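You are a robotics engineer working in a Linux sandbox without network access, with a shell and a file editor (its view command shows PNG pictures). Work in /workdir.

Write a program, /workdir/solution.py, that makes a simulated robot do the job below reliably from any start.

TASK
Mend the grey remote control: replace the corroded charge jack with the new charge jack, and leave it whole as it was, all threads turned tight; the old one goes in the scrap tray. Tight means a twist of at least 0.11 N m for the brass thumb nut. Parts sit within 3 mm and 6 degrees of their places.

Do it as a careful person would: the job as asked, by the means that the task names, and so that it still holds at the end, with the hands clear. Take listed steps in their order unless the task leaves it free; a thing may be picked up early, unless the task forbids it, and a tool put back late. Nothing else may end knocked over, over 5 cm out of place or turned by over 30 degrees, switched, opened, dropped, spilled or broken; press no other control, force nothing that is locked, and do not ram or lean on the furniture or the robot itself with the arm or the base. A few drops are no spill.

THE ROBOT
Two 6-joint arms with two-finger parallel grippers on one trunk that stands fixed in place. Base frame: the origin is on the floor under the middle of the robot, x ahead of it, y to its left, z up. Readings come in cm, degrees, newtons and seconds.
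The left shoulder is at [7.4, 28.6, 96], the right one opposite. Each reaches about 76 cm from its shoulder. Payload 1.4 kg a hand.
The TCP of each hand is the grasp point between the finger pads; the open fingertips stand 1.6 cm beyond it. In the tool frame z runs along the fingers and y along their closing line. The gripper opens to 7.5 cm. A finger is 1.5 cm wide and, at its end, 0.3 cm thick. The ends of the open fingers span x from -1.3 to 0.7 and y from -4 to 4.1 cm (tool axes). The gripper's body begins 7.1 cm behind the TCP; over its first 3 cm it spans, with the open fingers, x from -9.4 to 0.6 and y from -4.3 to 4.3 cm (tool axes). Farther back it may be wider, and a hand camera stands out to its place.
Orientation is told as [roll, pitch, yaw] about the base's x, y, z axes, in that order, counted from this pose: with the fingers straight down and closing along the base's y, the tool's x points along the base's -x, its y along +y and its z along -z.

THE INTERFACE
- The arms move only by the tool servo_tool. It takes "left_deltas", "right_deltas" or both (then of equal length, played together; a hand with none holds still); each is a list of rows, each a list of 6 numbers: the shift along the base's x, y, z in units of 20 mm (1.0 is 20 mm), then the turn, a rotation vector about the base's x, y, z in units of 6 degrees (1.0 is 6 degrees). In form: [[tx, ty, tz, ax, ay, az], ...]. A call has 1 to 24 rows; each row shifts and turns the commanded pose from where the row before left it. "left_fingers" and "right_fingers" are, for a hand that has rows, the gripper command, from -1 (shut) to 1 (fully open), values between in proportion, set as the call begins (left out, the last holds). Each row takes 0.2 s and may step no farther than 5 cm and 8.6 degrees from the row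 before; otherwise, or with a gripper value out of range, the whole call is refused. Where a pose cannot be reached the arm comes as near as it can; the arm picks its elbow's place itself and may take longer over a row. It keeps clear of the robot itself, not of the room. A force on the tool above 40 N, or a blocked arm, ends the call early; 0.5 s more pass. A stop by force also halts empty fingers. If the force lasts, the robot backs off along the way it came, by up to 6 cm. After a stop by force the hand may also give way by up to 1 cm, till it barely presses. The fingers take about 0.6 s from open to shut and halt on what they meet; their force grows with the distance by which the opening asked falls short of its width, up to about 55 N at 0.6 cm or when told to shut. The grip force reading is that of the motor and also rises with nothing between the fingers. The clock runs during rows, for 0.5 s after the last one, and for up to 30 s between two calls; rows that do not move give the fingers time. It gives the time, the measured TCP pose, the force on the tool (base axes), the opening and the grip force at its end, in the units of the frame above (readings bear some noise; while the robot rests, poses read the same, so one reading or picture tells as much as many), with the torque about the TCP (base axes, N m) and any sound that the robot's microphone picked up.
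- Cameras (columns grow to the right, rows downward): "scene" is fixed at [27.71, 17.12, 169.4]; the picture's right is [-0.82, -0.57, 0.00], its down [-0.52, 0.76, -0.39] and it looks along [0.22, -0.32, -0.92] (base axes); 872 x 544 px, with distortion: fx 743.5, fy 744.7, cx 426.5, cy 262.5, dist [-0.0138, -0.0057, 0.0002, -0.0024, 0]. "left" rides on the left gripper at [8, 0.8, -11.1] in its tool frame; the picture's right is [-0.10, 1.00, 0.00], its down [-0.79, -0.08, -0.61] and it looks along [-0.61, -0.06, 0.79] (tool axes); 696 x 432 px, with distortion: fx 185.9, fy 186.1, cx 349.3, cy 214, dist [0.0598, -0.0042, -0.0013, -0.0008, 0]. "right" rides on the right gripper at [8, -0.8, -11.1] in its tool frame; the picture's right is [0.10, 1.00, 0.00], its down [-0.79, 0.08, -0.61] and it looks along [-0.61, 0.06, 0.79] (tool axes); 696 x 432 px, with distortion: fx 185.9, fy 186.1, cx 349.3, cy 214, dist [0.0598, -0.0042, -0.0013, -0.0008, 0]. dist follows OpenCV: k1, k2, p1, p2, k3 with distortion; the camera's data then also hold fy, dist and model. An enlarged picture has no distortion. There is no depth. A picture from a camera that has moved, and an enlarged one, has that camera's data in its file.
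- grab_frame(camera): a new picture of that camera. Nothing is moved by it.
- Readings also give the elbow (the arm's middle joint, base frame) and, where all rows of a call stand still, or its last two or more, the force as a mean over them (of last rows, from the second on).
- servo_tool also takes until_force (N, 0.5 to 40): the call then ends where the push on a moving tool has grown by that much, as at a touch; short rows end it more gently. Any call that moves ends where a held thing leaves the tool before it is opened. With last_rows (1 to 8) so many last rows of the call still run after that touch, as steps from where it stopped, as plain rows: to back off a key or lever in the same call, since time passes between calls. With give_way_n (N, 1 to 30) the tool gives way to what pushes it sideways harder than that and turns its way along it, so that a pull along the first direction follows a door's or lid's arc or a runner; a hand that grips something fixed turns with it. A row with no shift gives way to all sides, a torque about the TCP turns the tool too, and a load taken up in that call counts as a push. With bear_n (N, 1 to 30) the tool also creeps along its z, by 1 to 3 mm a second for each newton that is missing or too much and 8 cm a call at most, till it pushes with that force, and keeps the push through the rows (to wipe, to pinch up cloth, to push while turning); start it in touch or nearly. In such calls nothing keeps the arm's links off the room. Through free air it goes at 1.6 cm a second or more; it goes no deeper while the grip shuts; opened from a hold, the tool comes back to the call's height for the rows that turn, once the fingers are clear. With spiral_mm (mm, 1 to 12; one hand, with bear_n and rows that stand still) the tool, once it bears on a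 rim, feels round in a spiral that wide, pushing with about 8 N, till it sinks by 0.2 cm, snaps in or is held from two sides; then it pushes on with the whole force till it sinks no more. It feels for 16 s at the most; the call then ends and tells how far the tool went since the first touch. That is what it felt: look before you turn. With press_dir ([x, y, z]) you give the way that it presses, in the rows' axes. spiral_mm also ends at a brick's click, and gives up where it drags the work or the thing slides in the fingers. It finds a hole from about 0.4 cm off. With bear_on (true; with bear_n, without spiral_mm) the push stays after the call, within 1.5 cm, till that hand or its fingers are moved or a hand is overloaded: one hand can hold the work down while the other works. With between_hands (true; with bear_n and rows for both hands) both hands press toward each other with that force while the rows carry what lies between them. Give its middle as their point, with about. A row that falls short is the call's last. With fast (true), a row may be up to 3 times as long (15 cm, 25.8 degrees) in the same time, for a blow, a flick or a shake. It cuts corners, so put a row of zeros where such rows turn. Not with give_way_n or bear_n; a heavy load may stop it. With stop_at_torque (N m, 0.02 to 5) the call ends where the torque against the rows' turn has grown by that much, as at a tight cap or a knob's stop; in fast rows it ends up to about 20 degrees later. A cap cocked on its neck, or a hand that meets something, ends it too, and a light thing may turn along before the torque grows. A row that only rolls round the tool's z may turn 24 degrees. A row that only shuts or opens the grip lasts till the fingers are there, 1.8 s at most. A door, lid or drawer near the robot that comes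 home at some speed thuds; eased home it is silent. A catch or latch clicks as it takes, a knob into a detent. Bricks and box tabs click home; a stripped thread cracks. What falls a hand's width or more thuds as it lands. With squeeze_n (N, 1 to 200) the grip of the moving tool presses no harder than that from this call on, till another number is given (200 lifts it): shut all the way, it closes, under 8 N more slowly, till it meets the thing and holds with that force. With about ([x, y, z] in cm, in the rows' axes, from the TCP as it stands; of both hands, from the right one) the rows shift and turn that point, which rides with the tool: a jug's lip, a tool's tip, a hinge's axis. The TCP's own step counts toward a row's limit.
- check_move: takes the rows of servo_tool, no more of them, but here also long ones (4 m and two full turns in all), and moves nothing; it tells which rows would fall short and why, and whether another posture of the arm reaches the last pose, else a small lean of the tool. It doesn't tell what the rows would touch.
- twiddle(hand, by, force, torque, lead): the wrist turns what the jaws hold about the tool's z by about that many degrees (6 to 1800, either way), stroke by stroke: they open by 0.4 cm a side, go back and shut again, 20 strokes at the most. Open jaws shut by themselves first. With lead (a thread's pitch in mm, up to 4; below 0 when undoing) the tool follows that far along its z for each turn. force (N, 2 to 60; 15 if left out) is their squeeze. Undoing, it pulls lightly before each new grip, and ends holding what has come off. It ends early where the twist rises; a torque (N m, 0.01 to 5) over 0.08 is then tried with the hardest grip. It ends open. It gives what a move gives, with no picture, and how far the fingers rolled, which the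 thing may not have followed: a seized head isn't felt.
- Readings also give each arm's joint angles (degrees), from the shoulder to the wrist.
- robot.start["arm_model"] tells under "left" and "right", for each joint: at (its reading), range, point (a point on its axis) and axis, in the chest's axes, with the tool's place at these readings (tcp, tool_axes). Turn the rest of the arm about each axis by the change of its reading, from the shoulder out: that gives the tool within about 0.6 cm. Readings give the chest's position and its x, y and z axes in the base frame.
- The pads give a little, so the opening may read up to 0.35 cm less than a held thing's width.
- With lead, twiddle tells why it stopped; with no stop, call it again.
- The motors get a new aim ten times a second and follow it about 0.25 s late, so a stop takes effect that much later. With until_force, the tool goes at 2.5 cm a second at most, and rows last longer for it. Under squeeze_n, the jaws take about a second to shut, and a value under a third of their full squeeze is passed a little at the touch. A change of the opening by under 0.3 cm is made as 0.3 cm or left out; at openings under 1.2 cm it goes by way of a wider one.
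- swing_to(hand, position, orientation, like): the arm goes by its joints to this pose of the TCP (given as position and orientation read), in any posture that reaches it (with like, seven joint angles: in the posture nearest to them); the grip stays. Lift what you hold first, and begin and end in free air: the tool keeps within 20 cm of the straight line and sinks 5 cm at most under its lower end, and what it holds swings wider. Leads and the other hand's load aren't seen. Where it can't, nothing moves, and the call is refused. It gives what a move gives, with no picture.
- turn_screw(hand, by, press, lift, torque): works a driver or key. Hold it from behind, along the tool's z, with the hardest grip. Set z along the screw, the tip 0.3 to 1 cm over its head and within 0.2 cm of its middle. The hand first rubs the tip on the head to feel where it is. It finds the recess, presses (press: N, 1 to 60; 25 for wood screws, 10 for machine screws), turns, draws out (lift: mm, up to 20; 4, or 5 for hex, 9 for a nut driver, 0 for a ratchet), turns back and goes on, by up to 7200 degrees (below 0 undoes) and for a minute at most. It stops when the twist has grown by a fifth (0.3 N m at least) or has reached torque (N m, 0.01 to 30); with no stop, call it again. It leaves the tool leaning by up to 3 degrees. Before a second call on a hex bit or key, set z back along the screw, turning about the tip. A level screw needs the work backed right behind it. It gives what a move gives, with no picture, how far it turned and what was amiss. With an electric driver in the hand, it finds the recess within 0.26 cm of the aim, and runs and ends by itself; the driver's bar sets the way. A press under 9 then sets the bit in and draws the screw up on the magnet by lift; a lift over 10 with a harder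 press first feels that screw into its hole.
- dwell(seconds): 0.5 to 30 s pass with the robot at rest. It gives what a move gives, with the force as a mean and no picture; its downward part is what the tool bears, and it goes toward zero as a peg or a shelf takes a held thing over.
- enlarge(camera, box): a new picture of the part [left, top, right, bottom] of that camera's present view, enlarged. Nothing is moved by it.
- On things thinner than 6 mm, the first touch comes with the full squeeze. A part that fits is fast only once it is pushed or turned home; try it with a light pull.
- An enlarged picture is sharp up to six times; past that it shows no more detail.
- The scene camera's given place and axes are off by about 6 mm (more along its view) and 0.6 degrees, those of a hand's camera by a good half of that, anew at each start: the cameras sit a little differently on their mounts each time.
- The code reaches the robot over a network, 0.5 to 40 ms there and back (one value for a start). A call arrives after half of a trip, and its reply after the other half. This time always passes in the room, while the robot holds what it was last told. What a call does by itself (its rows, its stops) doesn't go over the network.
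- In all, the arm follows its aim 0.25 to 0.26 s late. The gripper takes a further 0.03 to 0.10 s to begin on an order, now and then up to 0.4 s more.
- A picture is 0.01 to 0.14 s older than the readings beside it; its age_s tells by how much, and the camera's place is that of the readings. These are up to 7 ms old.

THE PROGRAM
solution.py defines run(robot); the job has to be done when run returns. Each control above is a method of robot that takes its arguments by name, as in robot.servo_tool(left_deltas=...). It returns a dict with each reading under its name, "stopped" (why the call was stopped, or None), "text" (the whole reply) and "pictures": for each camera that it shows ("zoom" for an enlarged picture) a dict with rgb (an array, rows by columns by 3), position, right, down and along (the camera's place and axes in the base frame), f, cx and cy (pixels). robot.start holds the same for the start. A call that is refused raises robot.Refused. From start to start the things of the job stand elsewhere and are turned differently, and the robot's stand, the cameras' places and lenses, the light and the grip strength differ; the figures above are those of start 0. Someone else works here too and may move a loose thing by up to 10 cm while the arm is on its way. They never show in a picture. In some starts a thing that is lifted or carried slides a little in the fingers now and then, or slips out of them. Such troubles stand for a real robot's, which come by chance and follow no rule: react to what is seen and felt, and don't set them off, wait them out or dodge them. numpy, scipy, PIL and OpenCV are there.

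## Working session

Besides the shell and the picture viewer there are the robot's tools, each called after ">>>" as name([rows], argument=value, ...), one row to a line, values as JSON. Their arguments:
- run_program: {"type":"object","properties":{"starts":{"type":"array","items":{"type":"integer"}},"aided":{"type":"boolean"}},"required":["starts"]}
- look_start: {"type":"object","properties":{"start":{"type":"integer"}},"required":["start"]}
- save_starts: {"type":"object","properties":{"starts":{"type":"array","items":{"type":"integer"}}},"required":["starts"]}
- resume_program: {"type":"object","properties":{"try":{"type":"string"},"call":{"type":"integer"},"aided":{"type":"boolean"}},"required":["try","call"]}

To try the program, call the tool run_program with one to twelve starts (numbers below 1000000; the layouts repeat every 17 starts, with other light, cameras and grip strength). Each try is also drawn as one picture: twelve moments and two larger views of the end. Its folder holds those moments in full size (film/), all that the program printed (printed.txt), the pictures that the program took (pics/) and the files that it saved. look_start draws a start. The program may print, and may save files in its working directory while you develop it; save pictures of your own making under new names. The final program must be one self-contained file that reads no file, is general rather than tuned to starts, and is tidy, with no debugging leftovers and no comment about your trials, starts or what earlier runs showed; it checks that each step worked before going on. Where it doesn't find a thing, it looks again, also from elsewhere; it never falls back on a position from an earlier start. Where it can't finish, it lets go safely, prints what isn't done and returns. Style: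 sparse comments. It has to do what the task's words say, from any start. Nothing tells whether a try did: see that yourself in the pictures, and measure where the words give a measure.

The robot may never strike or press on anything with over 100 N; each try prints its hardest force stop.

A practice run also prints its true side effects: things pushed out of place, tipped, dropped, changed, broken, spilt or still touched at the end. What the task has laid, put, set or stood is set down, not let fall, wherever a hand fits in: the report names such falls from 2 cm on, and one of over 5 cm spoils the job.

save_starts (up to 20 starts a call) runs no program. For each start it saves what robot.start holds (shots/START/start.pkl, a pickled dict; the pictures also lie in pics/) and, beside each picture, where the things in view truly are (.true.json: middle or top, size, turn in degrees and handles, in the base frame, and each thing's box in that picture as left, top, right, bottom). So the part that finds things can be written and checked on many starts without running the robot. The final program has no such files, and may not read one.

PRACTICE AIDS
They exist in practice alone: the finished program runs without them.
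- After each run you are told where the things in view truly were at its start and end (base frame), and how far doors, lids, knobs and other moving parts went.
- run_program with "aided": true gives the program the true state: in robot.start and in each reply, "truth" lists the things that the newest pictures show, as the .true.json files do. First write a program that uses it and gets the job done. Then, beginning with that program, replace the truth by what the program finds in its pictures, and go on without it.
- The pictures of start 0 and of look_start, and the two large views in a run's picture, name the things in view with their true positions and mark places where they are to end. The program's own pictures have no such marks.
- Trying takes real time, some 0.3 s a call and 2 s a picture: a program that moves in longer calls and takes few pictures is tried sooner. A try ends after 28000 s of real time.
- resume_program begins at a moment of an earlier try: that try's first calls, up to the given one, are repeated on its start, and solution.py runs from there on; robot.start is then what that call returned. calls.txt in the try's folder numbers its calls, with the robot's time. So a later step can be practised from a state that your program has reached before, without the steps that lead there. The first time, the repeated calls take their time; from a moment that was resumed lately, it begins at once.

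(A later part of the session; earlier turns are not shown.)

>>> run_program(starts=[612,613,614,615,616,617,618,619,621,622,623,624])

```text
start 612: the program ran to its end; ended at 910 s after 593 calls; force stops 0; side effects: none; picture: runs/093_start612/film.png
truly, at the start (base frame, cm): yellow battery pack middle [46.9, -7.0, 81.5], turned -90.0 degrees; red pack clamp middle [46.9, -13.3, 82.4], turned -90.0 degrees; new charge jack middle [43.1, 4.7, 75.9], turned 171.0 degrees; brass thumb nut middle [46.9, -15.4, 83.2], turned -90.0 degrees; scrap tray top [53.6, 10.2, 75.6], turned 58.0 degrees; scrap tray middle [53.6, 10.2, 76.1], turned 58.0 degrees; grey remote control middle [52.9, -11.2, 79.4], turned -90.0 degrees; repair board middle [52.5, -13.2, 76.2], turned -90.0 degrees
truly, at the end (base frame, cm): yellow battery pack middle [46.8, -7.1, 81.5], turned -90.0 degrees; red pack clamp middle [46.7, -13.4, 82.4], turned -90.0 degrees; new charge jack middle [46.8, -3.2, 79.2], turned -90.0 degrees; brass thumb nut middle [46.8, -15.5, 83.2], turned 95.0 degrees; corroded charge jack middle [53.5, 9.4, 76.3], turned -89.0 degrees; scrap tray top [53.6, 10.3, 75.6], turned 57.0 degrees; grey remote control middle [52.8, -11.3, 79.4], turned -90.0 degrees; repair board middle [52.4, -13.1, 76.2], turned -90.0 degrees; brown carton right bottom flap middle [60.2, 44.5, 74.4], turned to -0.0 degrees (shut 90.0, open 0.0); brown carton back bottom flap middle [59.8, 47.5, 75.1], turned to 0.0 degrees (shut 90.0, open 0.0); scrap tray middle [53.6, 10.3, 76.1], turned 57.0 degrees
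truly, parts that move: brown carton right bottom flap turns from 90 (shut) to 0 (open) degrees: -0 at the start, -0 to -0 on the way, -0 at the end; brown carton back bottom flap turns from 90 (shut) to 0 (open) degrees: 0 at the start, 0 to 0 on the way, 0 at the end; brown carton right wall turns from 90 (shut) to 0 (open) degrees: 2 at the start, 2 to 2 on the way, 2 at the end; brown carton back wall turns from 90 (shut) to 0 (open) degrees: 178 at the start, 178 to 178 on the way, 178 at the end; brown carton right top flap turns from 90 (shut) to 0 (open) degrees: -0 at the start, -0 to -0 on the way, -0 at the end
While trying to fit the new jack: the new jack has moved
The new jack is in, the remote control is whole again, and the old jack is in the scrap tray.

start 613: the program ran to its end; ended at 875 s after 540 calls; force stops 0; side effects: none; picture: runs/093_start613/film.png
truly, at the start (base frame, cm): yellow battery pack middle [31.9, 3.0, 81.5], turned -90.0 degrees; red pack clamp middle [31.9, -3.3, 82.4], turned -90.0 degrees; new charge jack middle [33.0, 15.9, 75.9], turned 126.0 degrees; brass thumb nut middle [31.9, -5.4, 83.2], turned -90.0 degrees; scrap tray top [23.2, 15.8, 75.6], turned -174.0 degrees; grey remote control middle [37.9, -1.2, 79.4], turned -90.0 degrees; scrap tray middle [23.2, 15.8, 76.1], turned -174.0 degrees; repair board middle [37.5, -3.2, 76.2], turned -90.0 degrees; red tape gun middle [57.3, 35.9, 76.9], turned 2.0 degrees
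truly, at the end (base frame, cm): yellow battery pack middle [31.8, 2.9, 81.5], turned -90.0 degrees; red pack clamp middle [31.9, -3.4, 82.4], turned -92.0 degrees; new charge jack middle [31.8, 6.8, 79.2], turned -90.0 degrees; brass thumb nut middle [31.8, -5.5, 83.2], turned -6.0 degrees; corroded charge jack middle [22.8, 15.3, 76.3], turned -89.0 degrees; scrap tray top [23.2, 15.8, 75.6], turned -174.0 degrees; scrap tray middle [23.2, 15.8, 76.1], turned -174.0 degrees; brown carton right bottom flap middle [45.2, 54.5, 74.4], turned to -0.0 degrees (shut 90.0, open 0.0); brown carton back bottom flap middle [44.8, 57.5, 75.1], turned to 0.0 degrees (shut 90.0, open 0.0); orange t-shirt middle [55.8, -47.6, 77.7], its own corners (two of the hem, then the upper outer ends) [[57.8, -53.1, 74.3], [54.1, -47.7, 74.1], [57.5, -38.3, 74.1], [60.7, -45.5, 74.1]], the middle of its top edge [57.5, -43.7, 79.3], 17% lying open; red tape gun middle [57.3, 35.9, 76.9], turned 2.0 degrees; brown carton right wall middle [53.0, 54.5, 74.4], turned to 2.0 degrees (shut 90.0, open 0.0); grey remote control middle [37.8, -1.3, 79.4], turned -90.0 degrees; repair board middle [37.4, -3.2, 76.2], turned -90.0 degrees; brown carton back wall middle [53.0, 57.5, 75.1], turned to 178.0 degrees (shut 90.0, open 0.0); blue lead middle [52.6, -64.5, 74.3]
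truly, parts that move: brown carton right bottom flap turns from 90 (shut) to 0 (open) degrees: -0 at the start, -0 to -0 on the way, -0 at the end; brown carton back bottom flap turns from 90 (shut) to 0 (open) degrees: 0 at the start, 0 to 0 on the way, 0 at the end; brown carton right wall turns from 90 (shut) to 0 (open) degrees: 2 at the start, 2 to 2 on the way, 2 at the end; brown carton back wall turns from 90 (shut) to 0 (open) degrees: 178 at the start, 178 to 178 on the way, 178 at the end; brown carton right top flap turns from 90 (shut) to 0 (open) degrees: -0 at the start, -0 to -0 on the way, -0 at the end
While trying to take the thumb nut off: the right arm stopped: stopped in row 5 (right hand): the held thing left the tool; the commanded pose is now the measured one
The new jack is in, the remote control is whole again, and the old jack is in the scrap tray.

start 614: the program ran to its end; ended at 871 s after 531 calls; force stops 0; side effects: none; picture: runs/093_start614/film.png
truly, at the start (base frame, cm): yellow battery pack middle [36.9, 3.0, 81.5], turned -90.0 degrees; red pack clamp middle [36.9, -3.3, 82.4], turned -90.0 degrees; new charge jack middle [31.3, -0.1, 75.9], turned 54.0 degrees; brass thumb nut middle [36.9, -5.4, 83.2], turned -90.0 degrees; scrap tray top [47.0, 18.3, 75.6], turned -90.0 degrees; grey remote control middle [42.9, -1.2, 79.4], turned -90.0 degrees; scrap tray middle [47.0, 18.3, 76.1], turned -90.0 degrees; repair board middle [42.5, -3.2, 76.2], turned -90.0 degrees; orange t-shirt middle [60.8, -47.6, 77.7], its own corners (two of the hem, then the upper outer ends) [[62.8, -53.1, 74.3], [59.1, -47.7, 74.1], [62.5, -38.3, 74.1], [65.7, -45.5, 74.1]], the middle of its top edge [62.5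, -43.7, 79.3], 17% lying open; blue lead middle [57.6, -64.5, 74.3]
truly, at the end (base frame, cm): yellow battery pack middle [36.8, 3.1, 81.5], turned -91.0 degrees; red pack clamp middle [36.9, -3.2, 82.4], turned -91.0 degrees; new charge jack middle [36.8, 7.0, 79.2], turned -90.0 degrees; brass thumb nut middle [36.8, -5.3, 83.2], turned -41.0 degrees; corroded charge jack middle [46.7, 17.7, 76.3], turned -90.0 degrees; scrap tray top [47.0, 18.4, 75.6], turned -90.0 degrees; scrap tray middle [47.0, 18.4, 76.1], turned -90.0 degrees; brown carton right bottom flap middle [50.2, 54.5, 74.4], turned to -0.0 degrees (shut 90.0, open 0.0); brown carton back bottom flap middle [49.8, 57.5, 75.1], turned to 0.0 degrees (shut 90.0, open 0.0); grey remote control middle [42.8, -1.1, 79.4], turned -90.0 degrees; red tape gun middle [62.3, 35.9, 76.9], turned 2.0 degrees; brown carton right wall middle [58.0, 54.5, 74.4], turned to 2.0 degrees (shut 90.0, open 0.0); orange t-shirt middle [60.8, -47.6, 77.7], its own corners (two of the hem, then the upper outer ends) [[62.8, -53.1, 74.3], [59.1, -47.7, 74.1], [62.5, -38.3, 74.1], [65.7, -45.5, 74.1]], the middle of its top edge [62.5, -43.7, 79.3], 17% lying open; repair board middle [42.5, -3.1, 76.2], turned -90.0 degrees; brown carton back wall middle [58.0, 57.5, 75.1], turned to 178.0 degrees (shut 90.0, open 0.0)
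truly, parts that move: brown carton right bottom flap turns from 90 (shut) to 0 (open) degrees: -0 at the start, -0 to -0 on the way, -0 at the end; brown carton back bottom flap turns from 90 (shut) to 0 (open) degrees: 0 at the start, 0 to 0 on the way, 0 at the end; brown carton right wall turns from 90 (shut) to 0 (open) degrees: 2 at the start, 2 to 2 on the way, 2 at the end; brown carton back wall turns from 90 (shut) to 0 (open) degrees: 178 at the start, 178 to 178 on the way, 178 at the end; brown carton right top flap turns from 90 (shut) to 0 (open) degrees: -0 at the start, -0 to -0 on the way, -0 at the end
The new jack is in, the remote control is whole again, and the old jack is in the scrap tray.

start 615: the program ran to its end; ended at 888 s after 556 calls; force stops 0; side effects: none; picture: runs/093_start615/film.png
truly, at the start (base frame, cm): yellow battery pack middle [46.9, 3.0, 81.5], turned -90.0 degrees; red pack clamp middle [46.9, -3.3, 82.4], turned -90.0 degrees; new charge jack middle [46.5, 12.6, 75.9], turned 34.0 degrees; brass thumb nut middle [46.9, -5.4, 83.2], turned -90.0 degrees; scrap tray top [52.0, 20.2, 75.6], turned -13.0 degrees; scrap tray middle [52.0, 20.2, 76.1], turned -13.0 degrees; grey remote control middle [52.9, -1.2, 79.4], turned -90.0 degrees; repair board middle [52.5, -3.2, 76.2], turned -90.0 degrees
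truly, at the end (base frame, cm): yellow battery pack middle [46.8, 3.0, 81.5], turned -90.0 degrees; red pack clamp middle [46.8, -3.3, 82.4], turned -90.0 degrees; new charge jack middle [46.9, 6.9, 79.2], turned -90.0 degrees; brass thumb nut middle [46.8, -5.4, 83.2], turned -43.0 degrees; corroded charge jack middle [51.8, 19.6, 76.3], turned -90.0 degrees; scrap tray top [52.0, 20.2, 75.6], turned -13.0 degrees; scrap tray middle [52.0, 20.2, 76.1], turned -13.0 degrees; brown carton right bottom flap middle [60.2, 54.5, 74.4], turned to -0.0 degrees (shut 90.0, open 0.0); brown carton back bottom flap middle [59.8, 57.5, 75.1], turned to 0.0 degrees (shut 90.0, open 0.0)
truly, parts that move: brown carton right bottom flap turns from 90 (shut) to 0 (open) degrees: -0 at the start, -0 to -0 on the way, -0 at the end; brown carton back bottom flap turns from 90 (shut) to 0 (open) degrees: 0 at the start, 0 to 0 on the way, 0 at the end; brown carton right wall turns from 90 (shut) to 0 (open) degrees: 2 at the start, 2 to 2 on the way, 2 at the end; brown carton back wall turns from 90 (shut) to 0 (open) degrees: 178 at the start, 178 to 178 on the way, 178 at the end; brown carton right top flap turns from 90 (shut) to 0 (open) degrees: -0 at the start, -0 to -0 on the way, -0 at the end
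While trying to fit the new jack: the new jack has moved
The new jack is in, the remote control is whole again, and the old jack is in the scrap tray.

start 616: the program ran to its end; ended at 841 s after 533 calls; force stops 0; side effects: none; picture: runs/093_start616/film.png
truly, at the start (base frame, cm): yellow battery pack middle [46.9, -7.0, 81.5], turned -90.0 degrees; red pack clamp middle [46.9, -13.3, 82.4], turned -90.0 degrees; new charge jack middle [43.5, 2.3, 75.9], turned 14.0 degrees; brass thumb nut middle [46.9, -15.4, 83.2], turned -90.0 degrees; scrap tray top [51.8, 10.2, 75.6], turned 36.0 degrees; grey remote control middle [52.9, -11.2, 79.4], turned -90.0 degrees; repair board middle [52.5, -13.2, 76.2], turned -90.0 degrees; scrap tray middle [51.8, 10.2, 76.1], turned 36.0 degrees
truly, at the end (base frame, cm): yellow battery pack middle [46.8, -7.2, 81.5], turned -90.0 degrees; red pack clamp middle [46.8, -13.4, 82.4], turned -90.0 degrees; new charge jack middle [46.8, -3.2, 79.2], turned -90.0 degrees; brass thumb nut middle [46.8, -15.5, 83.2], turned 93.0 degrees; corroded charge jack middle [52.1, 9.8, 76.3], turned -91.0 degrees; scrap tray top [51.8, 10.3, 75.6], turned 36.0 degrees; grey remote control middle [52.8, -11.3, 79.4], turned -90.0 degrees; brown carton back bottom flap middle [59.8, 47.5, 75.1], turned to 0.0 degrees (shut 90.0, open 0.0); brown carton right bottom flap middle [60.2, 44.5, 74.4], turned to -0.0 degrees (shut 90.0, open 0.0); repair board middle [52.5, -13.1, 76.2], turned -90.0 degrees; scrap tray middle [51.8, 10.3, 76.1], turned 36.0 degrees; brown carton front bottom flap middle [59.8, 61.5, 74.2], turned to 0.0 degrees (shut 90.0, open 0.0); brown carton right wall middle [68.0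, 44.5, 74.4], turned to 2.0 degrees (shut 90.0, open 0.0); brown carton back wall middle [68.0, 47.5, 75.1], turned to 178.0 degrees (shut 90.0, open 0.0); brown carton left bottom flap middle [60.2, 64.5, 74.8], turned to 0.0 degrees (shut 90.0, open 0.0)
truly, parts that move: brown carton right bottom flap turns from 90 (shut) to 0 (open) degrees: -0 at the start, -0 to -0 on the way, -0 at the end; brown carton back bottom flap turns from 90 (shut) to 0 (open) degrees: 0 at the start, 0 to 0 on the way, 0 at the end; brown carton front bottom flap turns from 90 (shut) to 0 (open) degrees: 0 at the start, 0 to 0 on the way, 0 at the end; brown carton right wall turns from 90 (shut) to 0 (open) degrees: 2 at the start, 2 to 2 on the way, 2 at the end; brown carton back wall turns from 90 (shut) to 0 (open) degrees: 178 at the start, 178 to 178 on the way, 178 at the end; brown carton right top flap turns from 90 (shut) to 0 (open) degrees: -0 at the start, -0 to -0 on the way, -0 at the end; brown carton left bottom flap turns from 90 (shut) to 0 (open) degrees: 0 at the start, 0 to 0 on the way, 0 at the end
The new jack is in, the remote control is whole again, and the old jack is in the scrap tray.

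start 617: the program ran to its end; ended at 1010 s after 637 calls; force stops 0; side effects: none; picture: runs/093_start617/film.png
truly, at the start (base frame, cm): yellow battery pack middle [46.9, -7.0, 81.5], turned -90.0 degrees; red pack clamp middle [46.9, -13.3, 82.4], turned -90.0 degrees; new charge jack middle [41.2, -3.4, 75.9], turned -146.0 degrees; brass thumb nut middle [46.9, -15.4, 83.2], turned -90.0 degrees; scrap tray top [54.9, 10.0, 75.6], turned -103.0 degrees; grey remote control middle [52.9, -11.2, 79.4], turned -90.0 degrees; repair board middle [52.5, -13.2, 76.2], turned -90.0 degrees; scrap tray middle [54.9, 10.0, 76.1], turned -103.0 degrees
truly, at the end (base frame, cm): yellow battery pack middle [46.8, -7.2, 81.5], turned -90.0 degrees; red pack clamp middle [46.7, -13.5, 82.4], turned -90.0 degrees; brass thumb nut middle [46.7, -15.5, 83.2], turned 88.0 degrees; corroded charge jack middle [54.8, 10.3, 76.3], turned -90.0 degrees; scrap tray top [54.9, 10.0, 75.6], turned -103.0 degrees; grey remote control middle [52.8, -11.3, 79.4], turned -90.0 degrees; repair board middle [52.4, -13.2, 76.2], turned -90.0 degrees; brown carton right bottom flap middle [60.2, 44.5, 74.4], turned to -0.0 degrees (shut 90.0, open 0.0); brown carton back bottom flap middle [59.8, 47.5, 75.1], turned to 0.0 degrees (shut 90.0, open 0.0); scrap tray middle [54.9, 10.0, 76.1], turned -103.0 degrees
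truly, parts that move: brown carton right bottom flap turns from 90 (shut) to 0 (open) degrees: -0 at the start, -0 to -0 on the way, -0 at the end; brown carton back bottom flap turns from 90 (shut) to 0 (open) degrees: 0 at the start, 0 to 0 on the way, 0 at the end; brown carton right wall turns from 90 (shut) to 0 (open) degrees: 2 at the start, 2 to 2 on the way, 2 at the end; brown carton back wall turns from 90 (shut) to 0 (open) degrees: 178 at the start, 178 to 178 on the way, 178 at the end; brown carton right top flap turns from 90 (shut) to 0 (open) degrees: -0 at the start, -0 to -0 on the way, -0 at the end
While trying to put the pack clamp back: the pack clamp has moved
While trying to screw the thumb nut tight: the thumb nut is not down on the clamp
The new jack is in, the remote control is whole again, and the old jack is in the scrap tray.

start 618: the program ran to its end; ended at 856 s after 527 calls; force stops 0; side effects: none; picture: runs/093_start618/film.png
truly, at the start (base frame, cm): yellow battery pack middle [31.9, -2.0, 81.5], turned -90.0 degrees; red pack clamp middle [31.9, -8.3, 82.4], turned -90.0 degrees; new charge jack middle [38.9, 6.0, 75.9], turned -32.0 degrees; brass thumb nut middle [31.9, -10.4, 83.2], turned -90.0 degrees; scrap tray top [38.4, 15.1, 75.6], turned -80.0 degrees; grey remote control middle [37.9, -6.2, 79.4], turned -90.0 degrees; scrap tray middle [38.4, 15.1, 76.1], turned -80.0 degrees; repair board middle [37.5, -8.2, 76.2], turned -90.0 degrees; red tape gun middle [57.3, 30.9, 76.9], turned 2.0 degrees
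truly, at the end (base frame, cm): yellow battery pack middle [31.7, -2.2, 81.5], turned -90.0 degrees; red pack clamp middle [31.6, -8.5, 82.4], turned -90.0 degrees; new charge jack middle [31.7, 1.7, 79.2], turned -90.0 degrees; brass thumb nut middle [31.6, -10.6, 83.2], turned -50.0 degrees; corroded charge jack middle [38.4, 14.6, 76.3], turned -90.0 degrees; scrap tray top [38.3, 15.1, 75.6], turned -81.0 degrees; brown carton right bottom flap middle [45.2, 49.5, 74.4], turned to -0.0 degrees (shut 90.0, open 0.0); brown carton back bottom flap middle [44.8, 52.5, 75.1], turned to 0.0 degrees (shut 90.0, open 0.0); scrap tray middle [38.3, 15.1, 76.1], turned -81.0 degrees; brown carton right wall middle [53.0, 49.5, 74.4], turned to 2.0 degrees (shut 90.0, open 0.0); grey remote control middle [37.7, -6.4, 79.4], turned -90.0 degrees; brown carton back wall middle [53.0, 52.5, 75.1], turned to 178.0 degrees (shut 90.0, open 0.0); orange t-shirt middle [55.8, -52.6, 77.7], its own corners (two of the hem, then the upper outer ends) [[57.8, -58.1, 74.3], [54.1, -52.7, 74.1], [57.5, -43.3, 74.1], [60.7, -50.5, 74.1]], the middle of its top edge [57.5, -48.7, 79.3], 17% lying open; repair board middle [37.3, -8.2, 76.2], turned -90.0 degrees; red tape gun middle [57.3, 30.9, 76.9], turned 2.0 degrees; brown carton front bottom flap middle [44.8, 66.5, 74.2], turned to 0.0 degrees (shut 90.0, open 0.0)
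truly, parts that move: brown carton right bottom flap turns from 90 (shut) to 0 (open) degrees: -0 at the start, -0 to -0 on the way, -0 at the end; brown carton back bottom flap turns from 90 (shut) to 0 (open) degrees: 0 at the start, 0 to 0 on the way, 0 at the end; brown carton right wall turns from 90 (shut) to 0 (open) degrees: 2 at the start, 2 to 2 on the way, 2 at the end; brown carton back wall turns from 90 (shut) to 0 (open) degrees: 178 at the start, 178 to 178 on the way, 178 at the end; brown carton front bottom flap turns from 90 (shut) to 0 (open) degrees: 0 at the start, 0 to 0 on the way, 0 at the end; brown carton right top flap turns from 90 (shut) to 0 (open) degrees: -0 at the start, -0 to -0 on the way, -0 at the end
The new jack is in, the remote control is whole again, and the old jack is in the scrap tray.

start 619: the program ran to its end; ended at 989 s after 634 calls; force stops 1, the hardest at 40 N; side effects: none; picture: runs/093_start619/film.png
truly, at the start (base frame, cm): yellow battery pack middle [41.9, -12.1, 81.5], turned -90.0 degrees; red pack clamp middle [41.9, -18.3, 82.4], turned -90.0 degrees; new charge jack middle [44.1, -1.1, 75.9], turned 178.0 degrees; brass thumb nut middle [41.9, -20.4, 83.2], turned -90.0 degrees; scrap tray top [52.0, 3.3, 75.6], turned -90.0 degrees; grey remote control middle [47.9, -16.2, 79.4], turned -90.0 degrees; repair board middle [47.5, -18.2, 76.2], turned -90.0 degrees; scrap tray middle [52.0, 3.3, 76.1], turned -90.0 degrees
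truly, at the end (base frame, cm): yellow battery pack middle [41.8, -11.9, 81.5], turned -90.0 degrees; red pack clamp middle [41.7, -18.3, 82.4], turned -90.0 degrees; new charge jack middle [41.8, -8.0, 79.2], turned -90.0 degrees; brass thumb nut middle [41.8, -20.3, 83.2], turned -117.0 degrees; corroded charge jack middle [52.0, 2.7, 76.3], turned -89.0 degrees; scrap tray top [52.0, 3.3, 75.6], turned -90.0 degrees; grey remote control middle [47.8, -16.1, 79.4], turned -90.0 degrees; brown carton back bottom flap middle [54.9, 42.5, 75.1], turned to 0.0 degrees (shut 90.0, open 0.0); brown carton right bottom flap middle [55.3, 39.5, 74.4], turned to -0.0 degrees (shut 90.0, open 0.0); repair board middle [47.5, -18.2, 76.2], turned -90.0 degrees; brown carton front bottom flap middle [54.9, 56.5, 74.2], turned to 0.0 degrees (shut 90.0, open 0.0); brown carton back wall middle [63.0, 42.5, 75.1], turned to 178.0 degrees (shut 90.0, open 0.0); brown carton left bottom flap middle [55.3, 59.5, 74.8], turned to 0.0 degrees (shut 90.0, open 0.0); brown carton right wall middle [63.0, 39.5, 74.4], turned to 2.0 degrees (shut 90.0, open 0.0); brown carton left wall middle [63.0, 59.5, 74.8], turned to 2.0 degrees (shut 90.0, open 0.0); brown carton right top flap middle [70.7, 39.5, 74.4], turned to -0.0 degrees (shut 90.0, open 0.0)
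truly, parts that move: brown carton right bottom flap turns from 90 (shut) to 0 (open) degrees: -0 at the start, -0 to -0 on the way, -0 at the end; brown carton back bottom flap turns from 90 (shut) to 0 (open) degrees: 0 at the start, 0 to 0 on the way, 0 at the end; brown carton front bottom flap turns from 90 (shut) to 0 (open) degrees: 0 at the start, 0 to 0 on the way, 0 at the end; brown carton back wall turns from 90 (shut) to 0 (open) degrees: 178 at the start, 178 to 178 on the way, 178 at the end; brown carton right wall turns from 90 (shut) to 0 (open) degrees: 2 at the start, 2 to 2 on the way, 2 at the end; brown carton left bottom flap turns from 90 (shut) to 0 (open) degrees: 0 at the start, 0 to 0 on the way, 0 at the end; brown carton left wall turns from 90 (shut) to 0 (open) degrees: 2 at the start, 2 to 2 on the way, 2 at the end; brown carton right top flap turns from 90 (shut) to 0 (open) degrees: -0 at the start, -0 to -0 on the way, -0 at the end
While trying to fit the new jack: the left arm stopped: stopped in row 9 (left hand): the held thing left the tool; the commanded pose is now the measured one
While trying to put the pack clamp back: the pack clamp has moved
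While trying to screw the thumb nut tight: the right arm stopped: stopped in row 7 (right hand): the held thing left the tool; the commanded pose is now the measured one
While trying to screw the thumb nut tight: the right arm stopped: stopped in row 8 (right hand): the held thing left the tool; the commanded pose is now the measured one
The new jack is in, the remote control is whole again, and the old jack is in the scrap tray.

start 621: the program ran to its end; ended at 860 s after 535 calls; force stops 1, the hardest at 40 N; side effects: none; picture: runs/093_start621/film.png
truly, at the start (base frame, cm): yellow battery pack middle [41.9, 8.0, 81.5], turned -90.0 degrees; red pack clamp middle [41.9, 1.7, 82.4], turned -90.0 degrees; new charge jack middle [36.9, 10.7, 75.9], turned -84.0 degrees; brass thumb nut middle [41.9, -0.4, 83.2], turned -90.0 degrees; scrap tray top [44.9, 26.5, 75.6], turned 45.0 degrees; scrap tray middle [44.9, 26.5, 76.1], turned 45.0 degrees; grey remote control middle [47.9, 3.8, 79.4], turned -90.0 degrees; repair board middle [47.5, 1.8, 76.2], turned -90.0 degrees; orange t-shirt middle [65.8, -42.6, 77.7], its own corners (two of the hem, then the upper outer ends) [[67.8, -48.1, 74.3], [64.1, -42.7, 74.1], [67.5, -33.3, 74.1], [70.7, -40.5, 74.1]], the middle of its top edge [67.5, -38.7, 79.3], 17% lying open
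truly, at the end (base frame, cm): yellow battery pack middle [41.9, 8.1, 81.5], turned -90.0 degrees; red pack clamp middle [41.8, 1.8, 82.4], turned -91.0 degrees; new charge jack middle [41.9, 12.0, 79.2], turned -89.0 degrees; brass thumb nut middle [41.8, -0.3, 83.2], turned 1.0 degrees; corroded charge jack middle [44.8, 26.4, 76.3], turned -90.0 degrees; scrap tray top [44.9, 26.5, 75.6], turned 45.0 degrees; scrap tray middle [44.9, 26.5, 76.1], turned 45.0 degrees; grey remote control middle [47.9, 3.9, 79.4], turned -90.0 degrees; orange t-shirt middle [65.8, -42.6, 77.7], its own corners (two of the hem, then the upper outer ends) [[67.8, -48.1, 74.3], [64.1, -42.7, 74.1], [67.5, -33.3, 74.1], [70.7, -40.5, 74.1]], the middle of its top edge [67.5, -38.7, 79.3], 17% lying open; brown carton right bottom flap middle [55.2, 59.5, 74.4], turned to -0.0 degrees (shut 90.0, open 0.0); brown carton back bottom flap middle [54.8, 62.5, 75.1], turned to 0.0 degrees (shut 90.0, open 0.0); repair board middle [47.5, 1.8, 76.2], turned -90.0 degrees
truly, parts that move: brown carton right bottom flap turns from 90 (shut) to 0 (open) degrees: -0 at the start, -0 to -0 on the way, -0 at the end; brown carton back bottom flap turns from 90 (shut) to 0 (open) degrees: 0 at the start, 0 to 0 on the way, 0 at the end; brown carton right wall turns from 90 (shut) to 0 (open) degrees: 2 at the start, 2 to 2 on the way, 2 at the end; brown carton back wall turns from 90 (shut) to 0 (open) degrees: 178 at the start, 178 to 178 on the way, 178 at the end; brown carton right top flap turns from 90 (shut) to 0 (open) degrees: -0 at the start, -0 to -0 on the way, -0 at the end
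The new jack is in, the remote control is whole again, and the old jack is in the scrap tray.

start 622: the program ran to its end; ended at 938 s after 600 calls; force stops 0; side effects: none; picture: runs/093_start622/film.png
truly, at the start (base frame, cm): yellow battery pack middle [41.9, -12.1, 81.5], turned -90.0 degrees; red pack clamp middle [41.9, -18.3, 82.4], turned -90.0 degrees; new charge jack middle [52.3, -4.1, 75.9], turned -1.0 degrees; brass thumb nut middle [41.9, -20.4, 83.2], turned -90.0 degrees; scrap tray top [52.0, 3.3, 75.6], turned -90.0 degrees; grey remote control middle [47.9, -16.2, 79.4], turned -90.0 degrees; repair board middle [47.5, -18.2, 76.2], turned -90.0 degrees; scrap tray middle [52.0, 3.3, 76.1], turned -90.0 degrees
truly, at the end (base frame, cm): yellow battery pack middle [41.9, -11.9, 81.5], turned -91.0 degrees; red pack clamp middle [41.8, -18.2, 82.4], turned -91.0 degrees; new charge jack middle [41.9, -8.0, 79.2], turned -90.0 degrees; brass thumb nut middle [41.8, -20.3, 83.2], turned 41.0 degrees; corroded charge jack middle [52.5, 2.9, 76.3], turned -92.0 degrees; scrap tray top [52.0, 3.3, 75.6], turned -90.0 degrees; grey remote control middle [47.9, -16.1, 79.4], turned -91.0 degrees; repair board middle [47.5, -18.2, 76.2], turned -90.0 degrees; brown carton back bottom flap middle [54.9, 42.5, 75.1], turned to 0.0 degrees (shut 90.0, open 0.0); brown carton right bottom flap middle [55.3, 39.5, 74.4], turned to -0.0 degrees (shut 90.0, open 0.0); brown carton right wall middle [63.0, 39.5, 74.4], turned to 2.0 degrees (shut 90.0, open 0.0); brown carton front bottom flap middle [54.9, 56.5, 74.2], turned to 0.0 degrees (shut 90.0, open 0.0); brown carton back wall middle [63.0, 42.5, 75.1],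 turned to 178.0 degrees (shut 90.0, open 0.0); brown carton left bottom flap middle [55.3, 59.5, 74.8], turned to 0.0 degrees (shut 90.0, open 0.0); scrap tray middle [52.0, 3.3, 76.1], turned -90.0 degrees
truly, parts that move: brown carton right bottom flap turns from 90 (shut) to 0 (open) degrees: -0 at the start, -0 to -0 on the way, -0 at the end; brown carton back bottom flap turns from 90 (shut) to 0 (open) degrees: 0 at the start, 0 to 0 on the way, 0 at the end; brown carton front bottom flap turns from 90 (shut) to 0 (open) degrees: 0 at the start, 0 to 0 on the way, 0 at the end; brown carton right wall turns from 90 (shut) to 0 (open) degrees: 2 at the start, 2 to 2 on the way, 2 at the end; brown carton back wall turns from 90 (shut) to 0 (open) degrees: 178 at the start, 178 to 178 on the way, 178 at the end; brown carton left bottom flap turns from 90 (shut) to 0 (open) degrees: 0 at the start, 0 to 0 on the way, 0 at the end; brown carton right top flap turns from 90 (shut) to 0 (open) degrees: -0 at the start, -0 to -0 on the way, -0 at the end
While trying to fit the new jack: the new jack has moved
While trying to fit the new jack: the new jack has moved
The new jack is in, the remote control is whole again, and the old jack is in the scrap tray.

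start 623: the program ran to its end; ended at 908 s after 578 calls; force stops 1, the hardest at 40 N; side effects: none; picture: runs/093_start623/film.png
truly, at the start (base frame, cm): yellow battery pack middle [41.9, -7.1, 81.5], turned -90.0 degrees; red pack clamp middle [41.9, -13.3, 82.4], turned -90.0 degrees; new charge jack middle [50.3, 1.2, 75.9], turned 93.0 degrees; brass thumb nut middle [41.9, -15.4, 83.2], turned -90.0 degrees; scrap tray top [52.0, 8.3, 75.6], turned -90.0 degrees; grey remote control middle [47.9, -11.2, 79.4], turned -90.0 degrees; repair board middle [47.5, -13.2, 76.2], turned -90.0 degrees; scrap tray middle [52.0, 8.3, 76.1], turned -90.0 degrees
truly, at the end (base frame, cm): yellow battery pack middle [41.8, -7.2, 81.5], turned -90.0 degrees; red pack clamp middle [41.7, -13.5, 82.4], turned -90.0 degrees; new charge jack middle [41.8, -3.2, 79.2], turned -90.0 degrees; brass thumb nut middle [41.8, -15.5, 83.2], turned 96.0 degrees; corroded charge jack middle [52.1, 7.7, 76.3], turned -90.0 degrees; scrap tray top [52.0, 8.3, 75.6], turned -90.0 degrees; brown carton right bottom flap middle [55.3, 44.5, 74.4], turned to -0.0 degrees (shut 90.0, open 0.0); brown carton back bottom flap middle [54.9, 47.5, 75.1], turned to 0.0 degrees (shut 90.0, open 0.0); grey remote control middle [47.8, -11.3, 79.4], turned -90.0 degrees; repair board middle [47.5, -13.2, 76.2], turned -90.0 degrees; brown carton right wall middle [63.0, 44.5, 74.4], turned to 2.0 degrees (shut 90.0, open 0.0); brown carton back wall middle [63.0, 47.5, 75.1], turned to 178.0 degrees (shut 90.0, open 0.0); brown carton front bottom flap middle [54.9, 61.5, 74.2], turned to 0.0 degrees (shut 90.0, open 0.0); scrap tray middle [52.0, 8.3,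 76.1], turned -90.0 degrees; brown carton left bottom flap middle [55.3, 64.5, 74.8], turned to 0.0 degrees (shut 90.0, open 0.0); red tape gun middle [67.4, 25.9, 76.9], turned 2.0 degrees
truly, parts that move: brown carton right bottom flap turns from 90 (shut) to 0 (open) degrees: -0 at the start, -0 to -0 on the way, -0 at the end; brown carton back bottom flap turns from 90 (shut) to 0 (open) degrees: 0 at the start, 0 to 0 on the way, 0 at the end; brown carton right wall turns from 90 (shut) to 0 (open) degrees: 2 at the start, 2 to 2 on the way, 2 at the end; brown carton back wall turns from 90 (shut) to 0 (open) degrees: 178 at the start, 178 to 178 on the way, 178 at the end; brown carton front bottom flap turns from 90 (shut) to 0 (open) degrees: 0 at the start, 0 to 0 on the way, 0 at the end; brown carton left bottom flap turns from 90 (shut) to 0 (open) degrees: 0 at the start, 0 to 0 on the way, 0 at the end; brown carton right top flap turns from 90 (shut) to 0 (open) degrees: -0 at the start, -0 to -0 on the way, -0 at the end
The new jack is in, the remote control is whole again, and the old jack is in the scrap tray.

start 624: the program ran to its end; ended at 877 s after 564 calls; force stops 0; side effects: none; picture: runs/093_start624/film.png
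truly, at the start (base frame, cm): yellow battery pack middle [41.9, -2.1, 81.5], turned -90.0 degrees; red pack clamp middle [41.9, -8.3, 82.4], turned -90.0 degrees; new charge jack middle [48.7, 6.3, 75.9], turned 10.0 degrees; brass thumb nut middle [41.9, -10.4, 83.2], turned -90.0 degrees; scrap tray top [37.0, 13.0, 75.6], turned -29.0 degrees; scrap tray middle [37.0, 13.0, 76.1], turned -29.0 degrees; grey remote control middle [47.9, -6.2, 79.4], turned -90.0 degrees; repair board middle [47.5, -8.2, 76.2], turned -90.0 degrees
truly, at the end (base frame, cm): yellow battery pack middle [41.8, -2.0, 81.5], turned -90.0 degrees; red pack clamp middle [41.8, -8.2, 82.4], turned -90.0 degrees; new charge jack middle [41.8, 2.0, 79.2], turned -90.0 degrees; brass thumb nut middle [41.8, -10.3, 83.2], turned -45.0 degrees; corroded charge jack middle [36.6, 12.7, 76.3], turned -90.0 degrees; scrap tray top [37.0, 13.0, 75.6], turned -29.0 degrees; scrap tray middle [37.0, 13.0, 76.1], turned -29.0 degrees; brown carton right bottom flap middle [55.3, 49.5, 74.4], turned to -0.0 degrees (shut 90.0, open 0.0); brown carton back bottom flap middle [54.9, 52.5, 75.1], turned to 0.0 degrees (shut 90.0, open 0.0); grey remote control middle [47.8, -6.1, 79.4], turned -90.0 degrees; repair board middle [47.5, -8.2, 76.2], turned -90.0 degrees; brown carton right wall middle [63.0, 49.5, 74.4], turned to 2.0 degrees (shut 90.0, open 0.0); brown carton back wall middle [63.0, 52.5, 75.1], turned to 178.0 degrees (shut 90.0, open 0.0); orange t-shirt middle [65.7, -52.6, 77.7], its own corners (two of the hem, then the upper outer ends) [[67.7, -58.1, 74.3], [64.0, -52.7, 74.1], [67.5, -43.4, 74.1], [70.7, -50.5, 74.1]], the middle of its top edge [67.4, -48.7, 79.3], 17%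 lying open; brown carton front bottom flap middle [54.9, 66.5, 74.2], turned to 0.0 degrees (shut 90.0, open 0.0); red tape gun middle [67.4, 30.9, 76.9], turned 2.0 degrees
truly, parts that move: brown carton right bottom flap turns from 90 (shut) to 0 (open) degrees: -0 at the start, -0 to -0 on the way, -0 at the end; brown carton back bottom flap turns from 90 (shut) to 0 (open) degrees: 0 at the start, 0 to 0 on the way, 0 at the end; brown carton right wall turns from 90 (shut) to 0 (open) degrees: 2 at the start, 2 to 2 on the way, 2 at the end; brown carton back wall turns from 90 (shut) to 0 (open) degrees: 178 at the start, 178 to 178 on the way, 178 at the end; brown carton front bottom flap turns from 90 (shut) to 0 (open) degrees: 0 at the start, 0 to 0 on the way, 0 at the end; brown carton left bottom flap turns from 90 (shut) to 0 (open) degrees: 0 at the start, 0 to 0 on the way, 0 at the end; brown carton right top flap turns from 90 (shut) to 0 (open) degrees: -0 at the start, -0 to -0 on the way, -0 at the end; brown carton back top flap turns from 90 (shut) to 0 (open) degrees: 0 at the start, 0 to 0 on the way, 0 at the end
While trying to fit the new jack: the new jack has moved
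The new jack is in, the remote control is whole again, and the old jack is in the scrap tray.
```

```bash
cd /workdir && cmp solution.py dev/solution_093.py && echo same && wc -l solution.py && ls runs/093_start617 && ls runs/093_start617/film && ls runs/093_start617/pics | head -100 && cat runs/093_start617/printed.txt
```

```text
same
1942 solution.py
calls.txt
film
film.png
pics
printed.txt
solution.py
00_0s.png
01_35s.png
02_74s.png
03_112s.png
04_157s.png
05_234s.png
06_327s.png
07_456s.png
08_636s.png
09_747s.png
10_877s.png
11_1010s.png
000_left.json
000_left.png
000_right.json
000_right.png
000_scene.json
000_scene.png
006_left.json
006_left.png
007_zoom.json
007_zoom.png
009_zoom.json
009_zoom.png
010_zoom.json
010_zoom.png
011_zoom.json
011_zoom.png
015_zoom.json
015_zoom.png
023_right.json
023_right.png
024_zoom.json
024_zoom.png
025_zoom.json
025_zoom.png
026_zoom.json
026_zoom.png
030_zoom.json
030_zoom.png
035_zoom.json
035_zoom.png
038_zoom.json
038_zoom.png
041_zoom.json
041_zoom.png
050_zoom.json
050_zoom.png
059_zoom.json
059_zoom.png
068_zoom.json
068_zoom.png
077_zoom.json
077_zoom.png
086_zoom.json
086_zoom.png
095_zoom.json
095_zoom.png
103_zoom.json
103_zoom.png
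112_zoom.json
112_zoom.png
121_zoom.json
121_zoom.png
125_zoom.json
125_zoom.png
127_zoom.json
127_zoom.png
134_zoom.json
134_zoom.png
137_zoom.json
137_zoom.png
139_zoom.json
139_zoom.png
146_zoom.json
146_zoom.png
151_zoom.json
151_zoom.png
153_zoom.json
153_zoom.png
158_zoom.json
158_zoom.png
163_zoom.json
163_zoom.png
168_zoom.json
168_zoom.png
170_zoom.json
170_zoom.png
172_zoom.json
172_zoom.png
177_zoom.json
177_zoom.png
179_zoom.json
179_zoom.png
181_zoom.json
181_zoom.png
187_zoom.json
187_zoom.png
192_zoom.json
192_zoom.png
199_zoom.json
199_zoom.png
201_zoom.json
201_zoom.png
203_zoom.json
203_zoom.png
206_zoom.json
206_zoom.png
210_zoom.json
210_zoom.png
212_zoom.json
212_zoom.png
While trying to put the pack clamp back: the pack clamp has moved
While trying to screw the thumb nut tight: the thumb nut is not down on the clamp
The new jack is in, the remote control is whole again, and the old jack is in the scrap tray.
```

View /workdir/runs/093_start617/film.png

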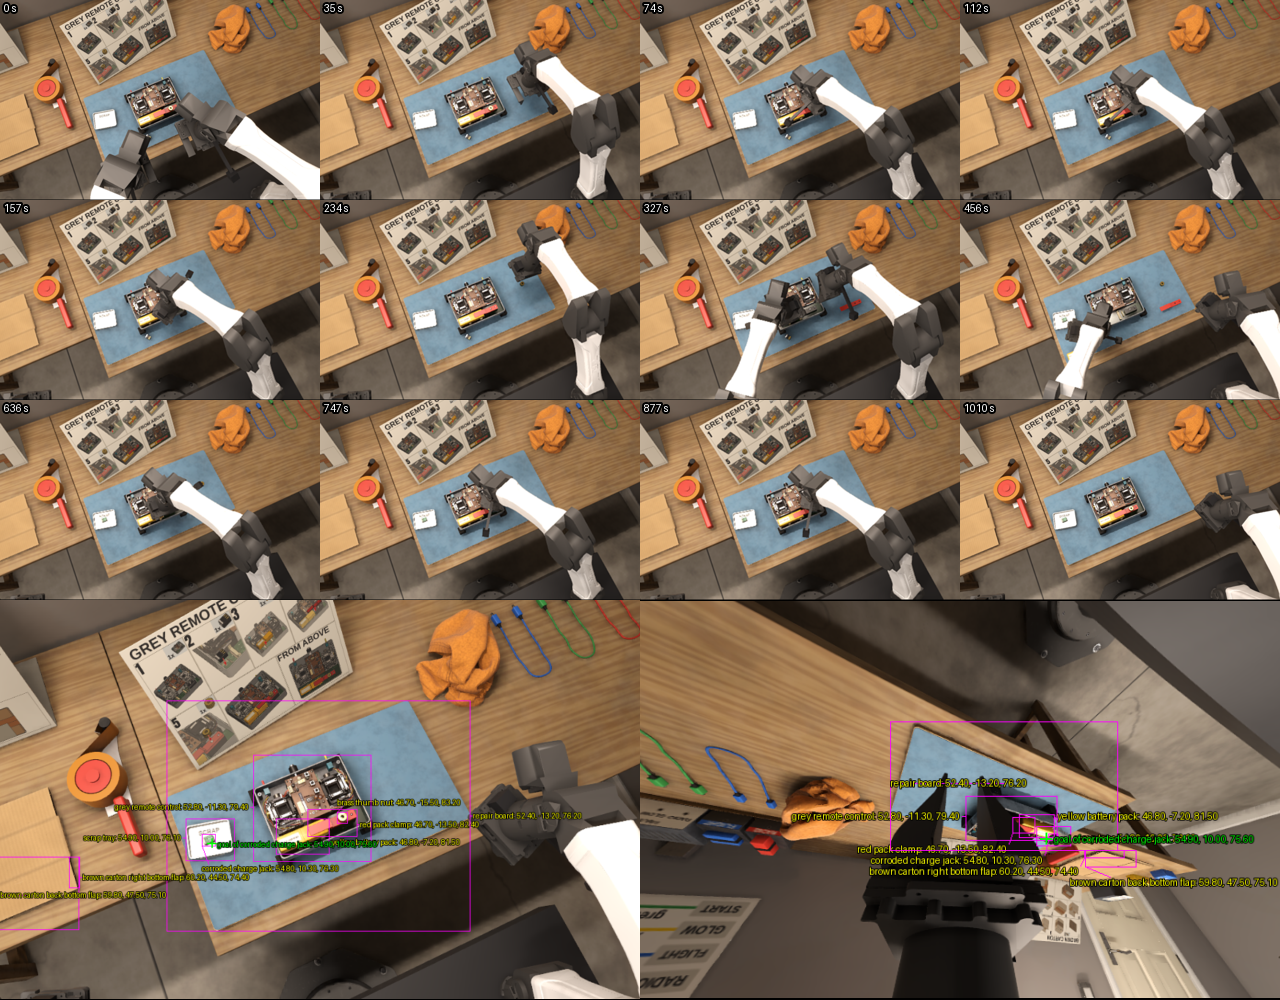

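```bash
cd /workdir && awk '{print}' runs/093_start617/calls.txt | cut -c1-110 | grep -n -E "enlarge|grab" | awk 'NR>45 && NR<135' | cut -c1-100
```

```text
176:176 300.1 s enlarge
178:178 302.7 s enlarge
191:191 324.6 s enlarge
197:197 339.4 s enlarge
198:198 339.4 s enlarge
199:199 339.6 s enlarge
204:204 349.3 s enlarge
208:208 358.0 s enlarge
210:210 360.8 s enlarge
214:214 364.8 s enlarge
216:216 368.3 s enlarge
219:219 371.1 s enlarge
223:223 377.7 s enlarge
225:225 380.3 s enlarge
235:235 399.4 s enlarge
241:241 411.8 s enlarge
244:244 415.7 s enlarge
249:249 424.5 s enlarge
254:254 437.6 s enlarge
256:256 440.2 s enlarge
258:258 442.6 s enlarge
262:262 447.8 s enlarge
266:266 457.7 s enlarge
271:271 465.7 s enlarge
276:276 479.7 s enlarge
277:277 479.8 s enlarge
279:279 482.4 s enlarge
281:281 484.8 s enlarge
285:285 490.1 s enlarge
289:289 497.6 s enlarge
290:290 497.6 s enlarge
292:292 499.8 s enlarge
296:296 503.9 s enlarge
298:298 506.7 s enlarge
300:300 508.2 s enlarge
303:303 512.6 s enlarge
305:305 514.7 s enlarge
307:307 517.2 s enlarge
322:322 540.0 s enlarge
323:323 540.1 s enlarge
324:324 540.8 s enlarge
326:326 543.2 s enlarge
328:328 546.0 s enlarge
332:332 551.3 s enlarge
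336:336 559.0 s enlarge
337:337 559.1 s enlarge
339:339 561.9 s enlarge
341:341 563.4 s enlarge
343:343 565.6 s enlarge
346:346 569.6 s enlarge
348:348 571.3 s enlarge
353:353 577.9 s enlarge
354:354 578.0 s enlarge
361:361 592.5 s enlarge
367:367 602.8 s enlarge
368:368 602.9 s enlarge
369:369 602.9 s enlarge
373:373 613.1 s enlarge
375:375 615.7 s enlarge
378:378 619.5 s enlarge
381:381 623.4 s enlarge
385:385 630.4 s enlarge
386:386 630.5 s enlarge
388:388 633.1 s enlarge
391:391 635.8 s enlarge
393:393 638.5 s enlarge
395:395 640.3 s enlarge
400:400 647.0 s enlarge
401:401 647.1 s enlarge
405:405 654.3 s enlarge
407:407 657.1 s enlarge
409:409 659.5 s enlarge
413:413 664.5 s enlarge
417:417 671.4 s enlarge
418:418 671.4 s enlarge
420:420 673.8 s enlarge
424:424 678.0 s enlarge
426:426 680.9 s enlarge
428:428 685.9 s enlarge
430:430 688.3 s enlarge
436:436 696.6 s enlarge
449:449 714.9 s enlarge
456:456 727.0 s enlarge
463:463 739.0 s enlarge
471:471 752.4 s enlarge
478:478 764.7 s enlarge
488:488 780.7 s enlarge
495:495 792.8 s enlarge
502:502 804.8 s enlarge
```

```bash
cd /workdir && python - <<'E'
from PIL import Image, ImageDraw
import glob,os
fs=sorted(glob.glob('runs/093_start617/pics/*_zoom.png'))
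sel=[f for f in fs if 305<=int(os.path.basename(f)[:3])<=327 or 367<=int(os.path.basename(f)[:3])<=372]
print(sel)
W=400
n=len(sel);c=4;r=(n+c-1)//c
im=Image.new('RGB',(W*c,W*r))
for i,f in enumerate(sel):
    p=Image.open(f).convert('RGB');p.thumbnail((W,W));im.paste(p,((i%c)*W,(i//c)*W))
    ImageDraw.Draw(im).text(((i%c)*W+3,(i//c)*W+3),os.path.basename(f),fill=(255,255,0))
im.save('dev/check617.png')
E
```

```text
['runs/093_start617/pics/308_zoom.png', 'runs/093_start617/pics/313_zoom.png', 'runs/093_start617/pics/318_zoom.png', 'runs/093_start617/pics/319_zoom.png', 'runs/093_start617/pics/322_zoom.png', 'runs/093_start617/pics/324_zoom.png', 'runs/093_start617/pics/367_zoom.png', 'runs/093_start617/pics/368_zoom.png', 'runs/093_start617/pics/369_zoom.png', 'runs/093_start617/pics/371_zoom.png']
```

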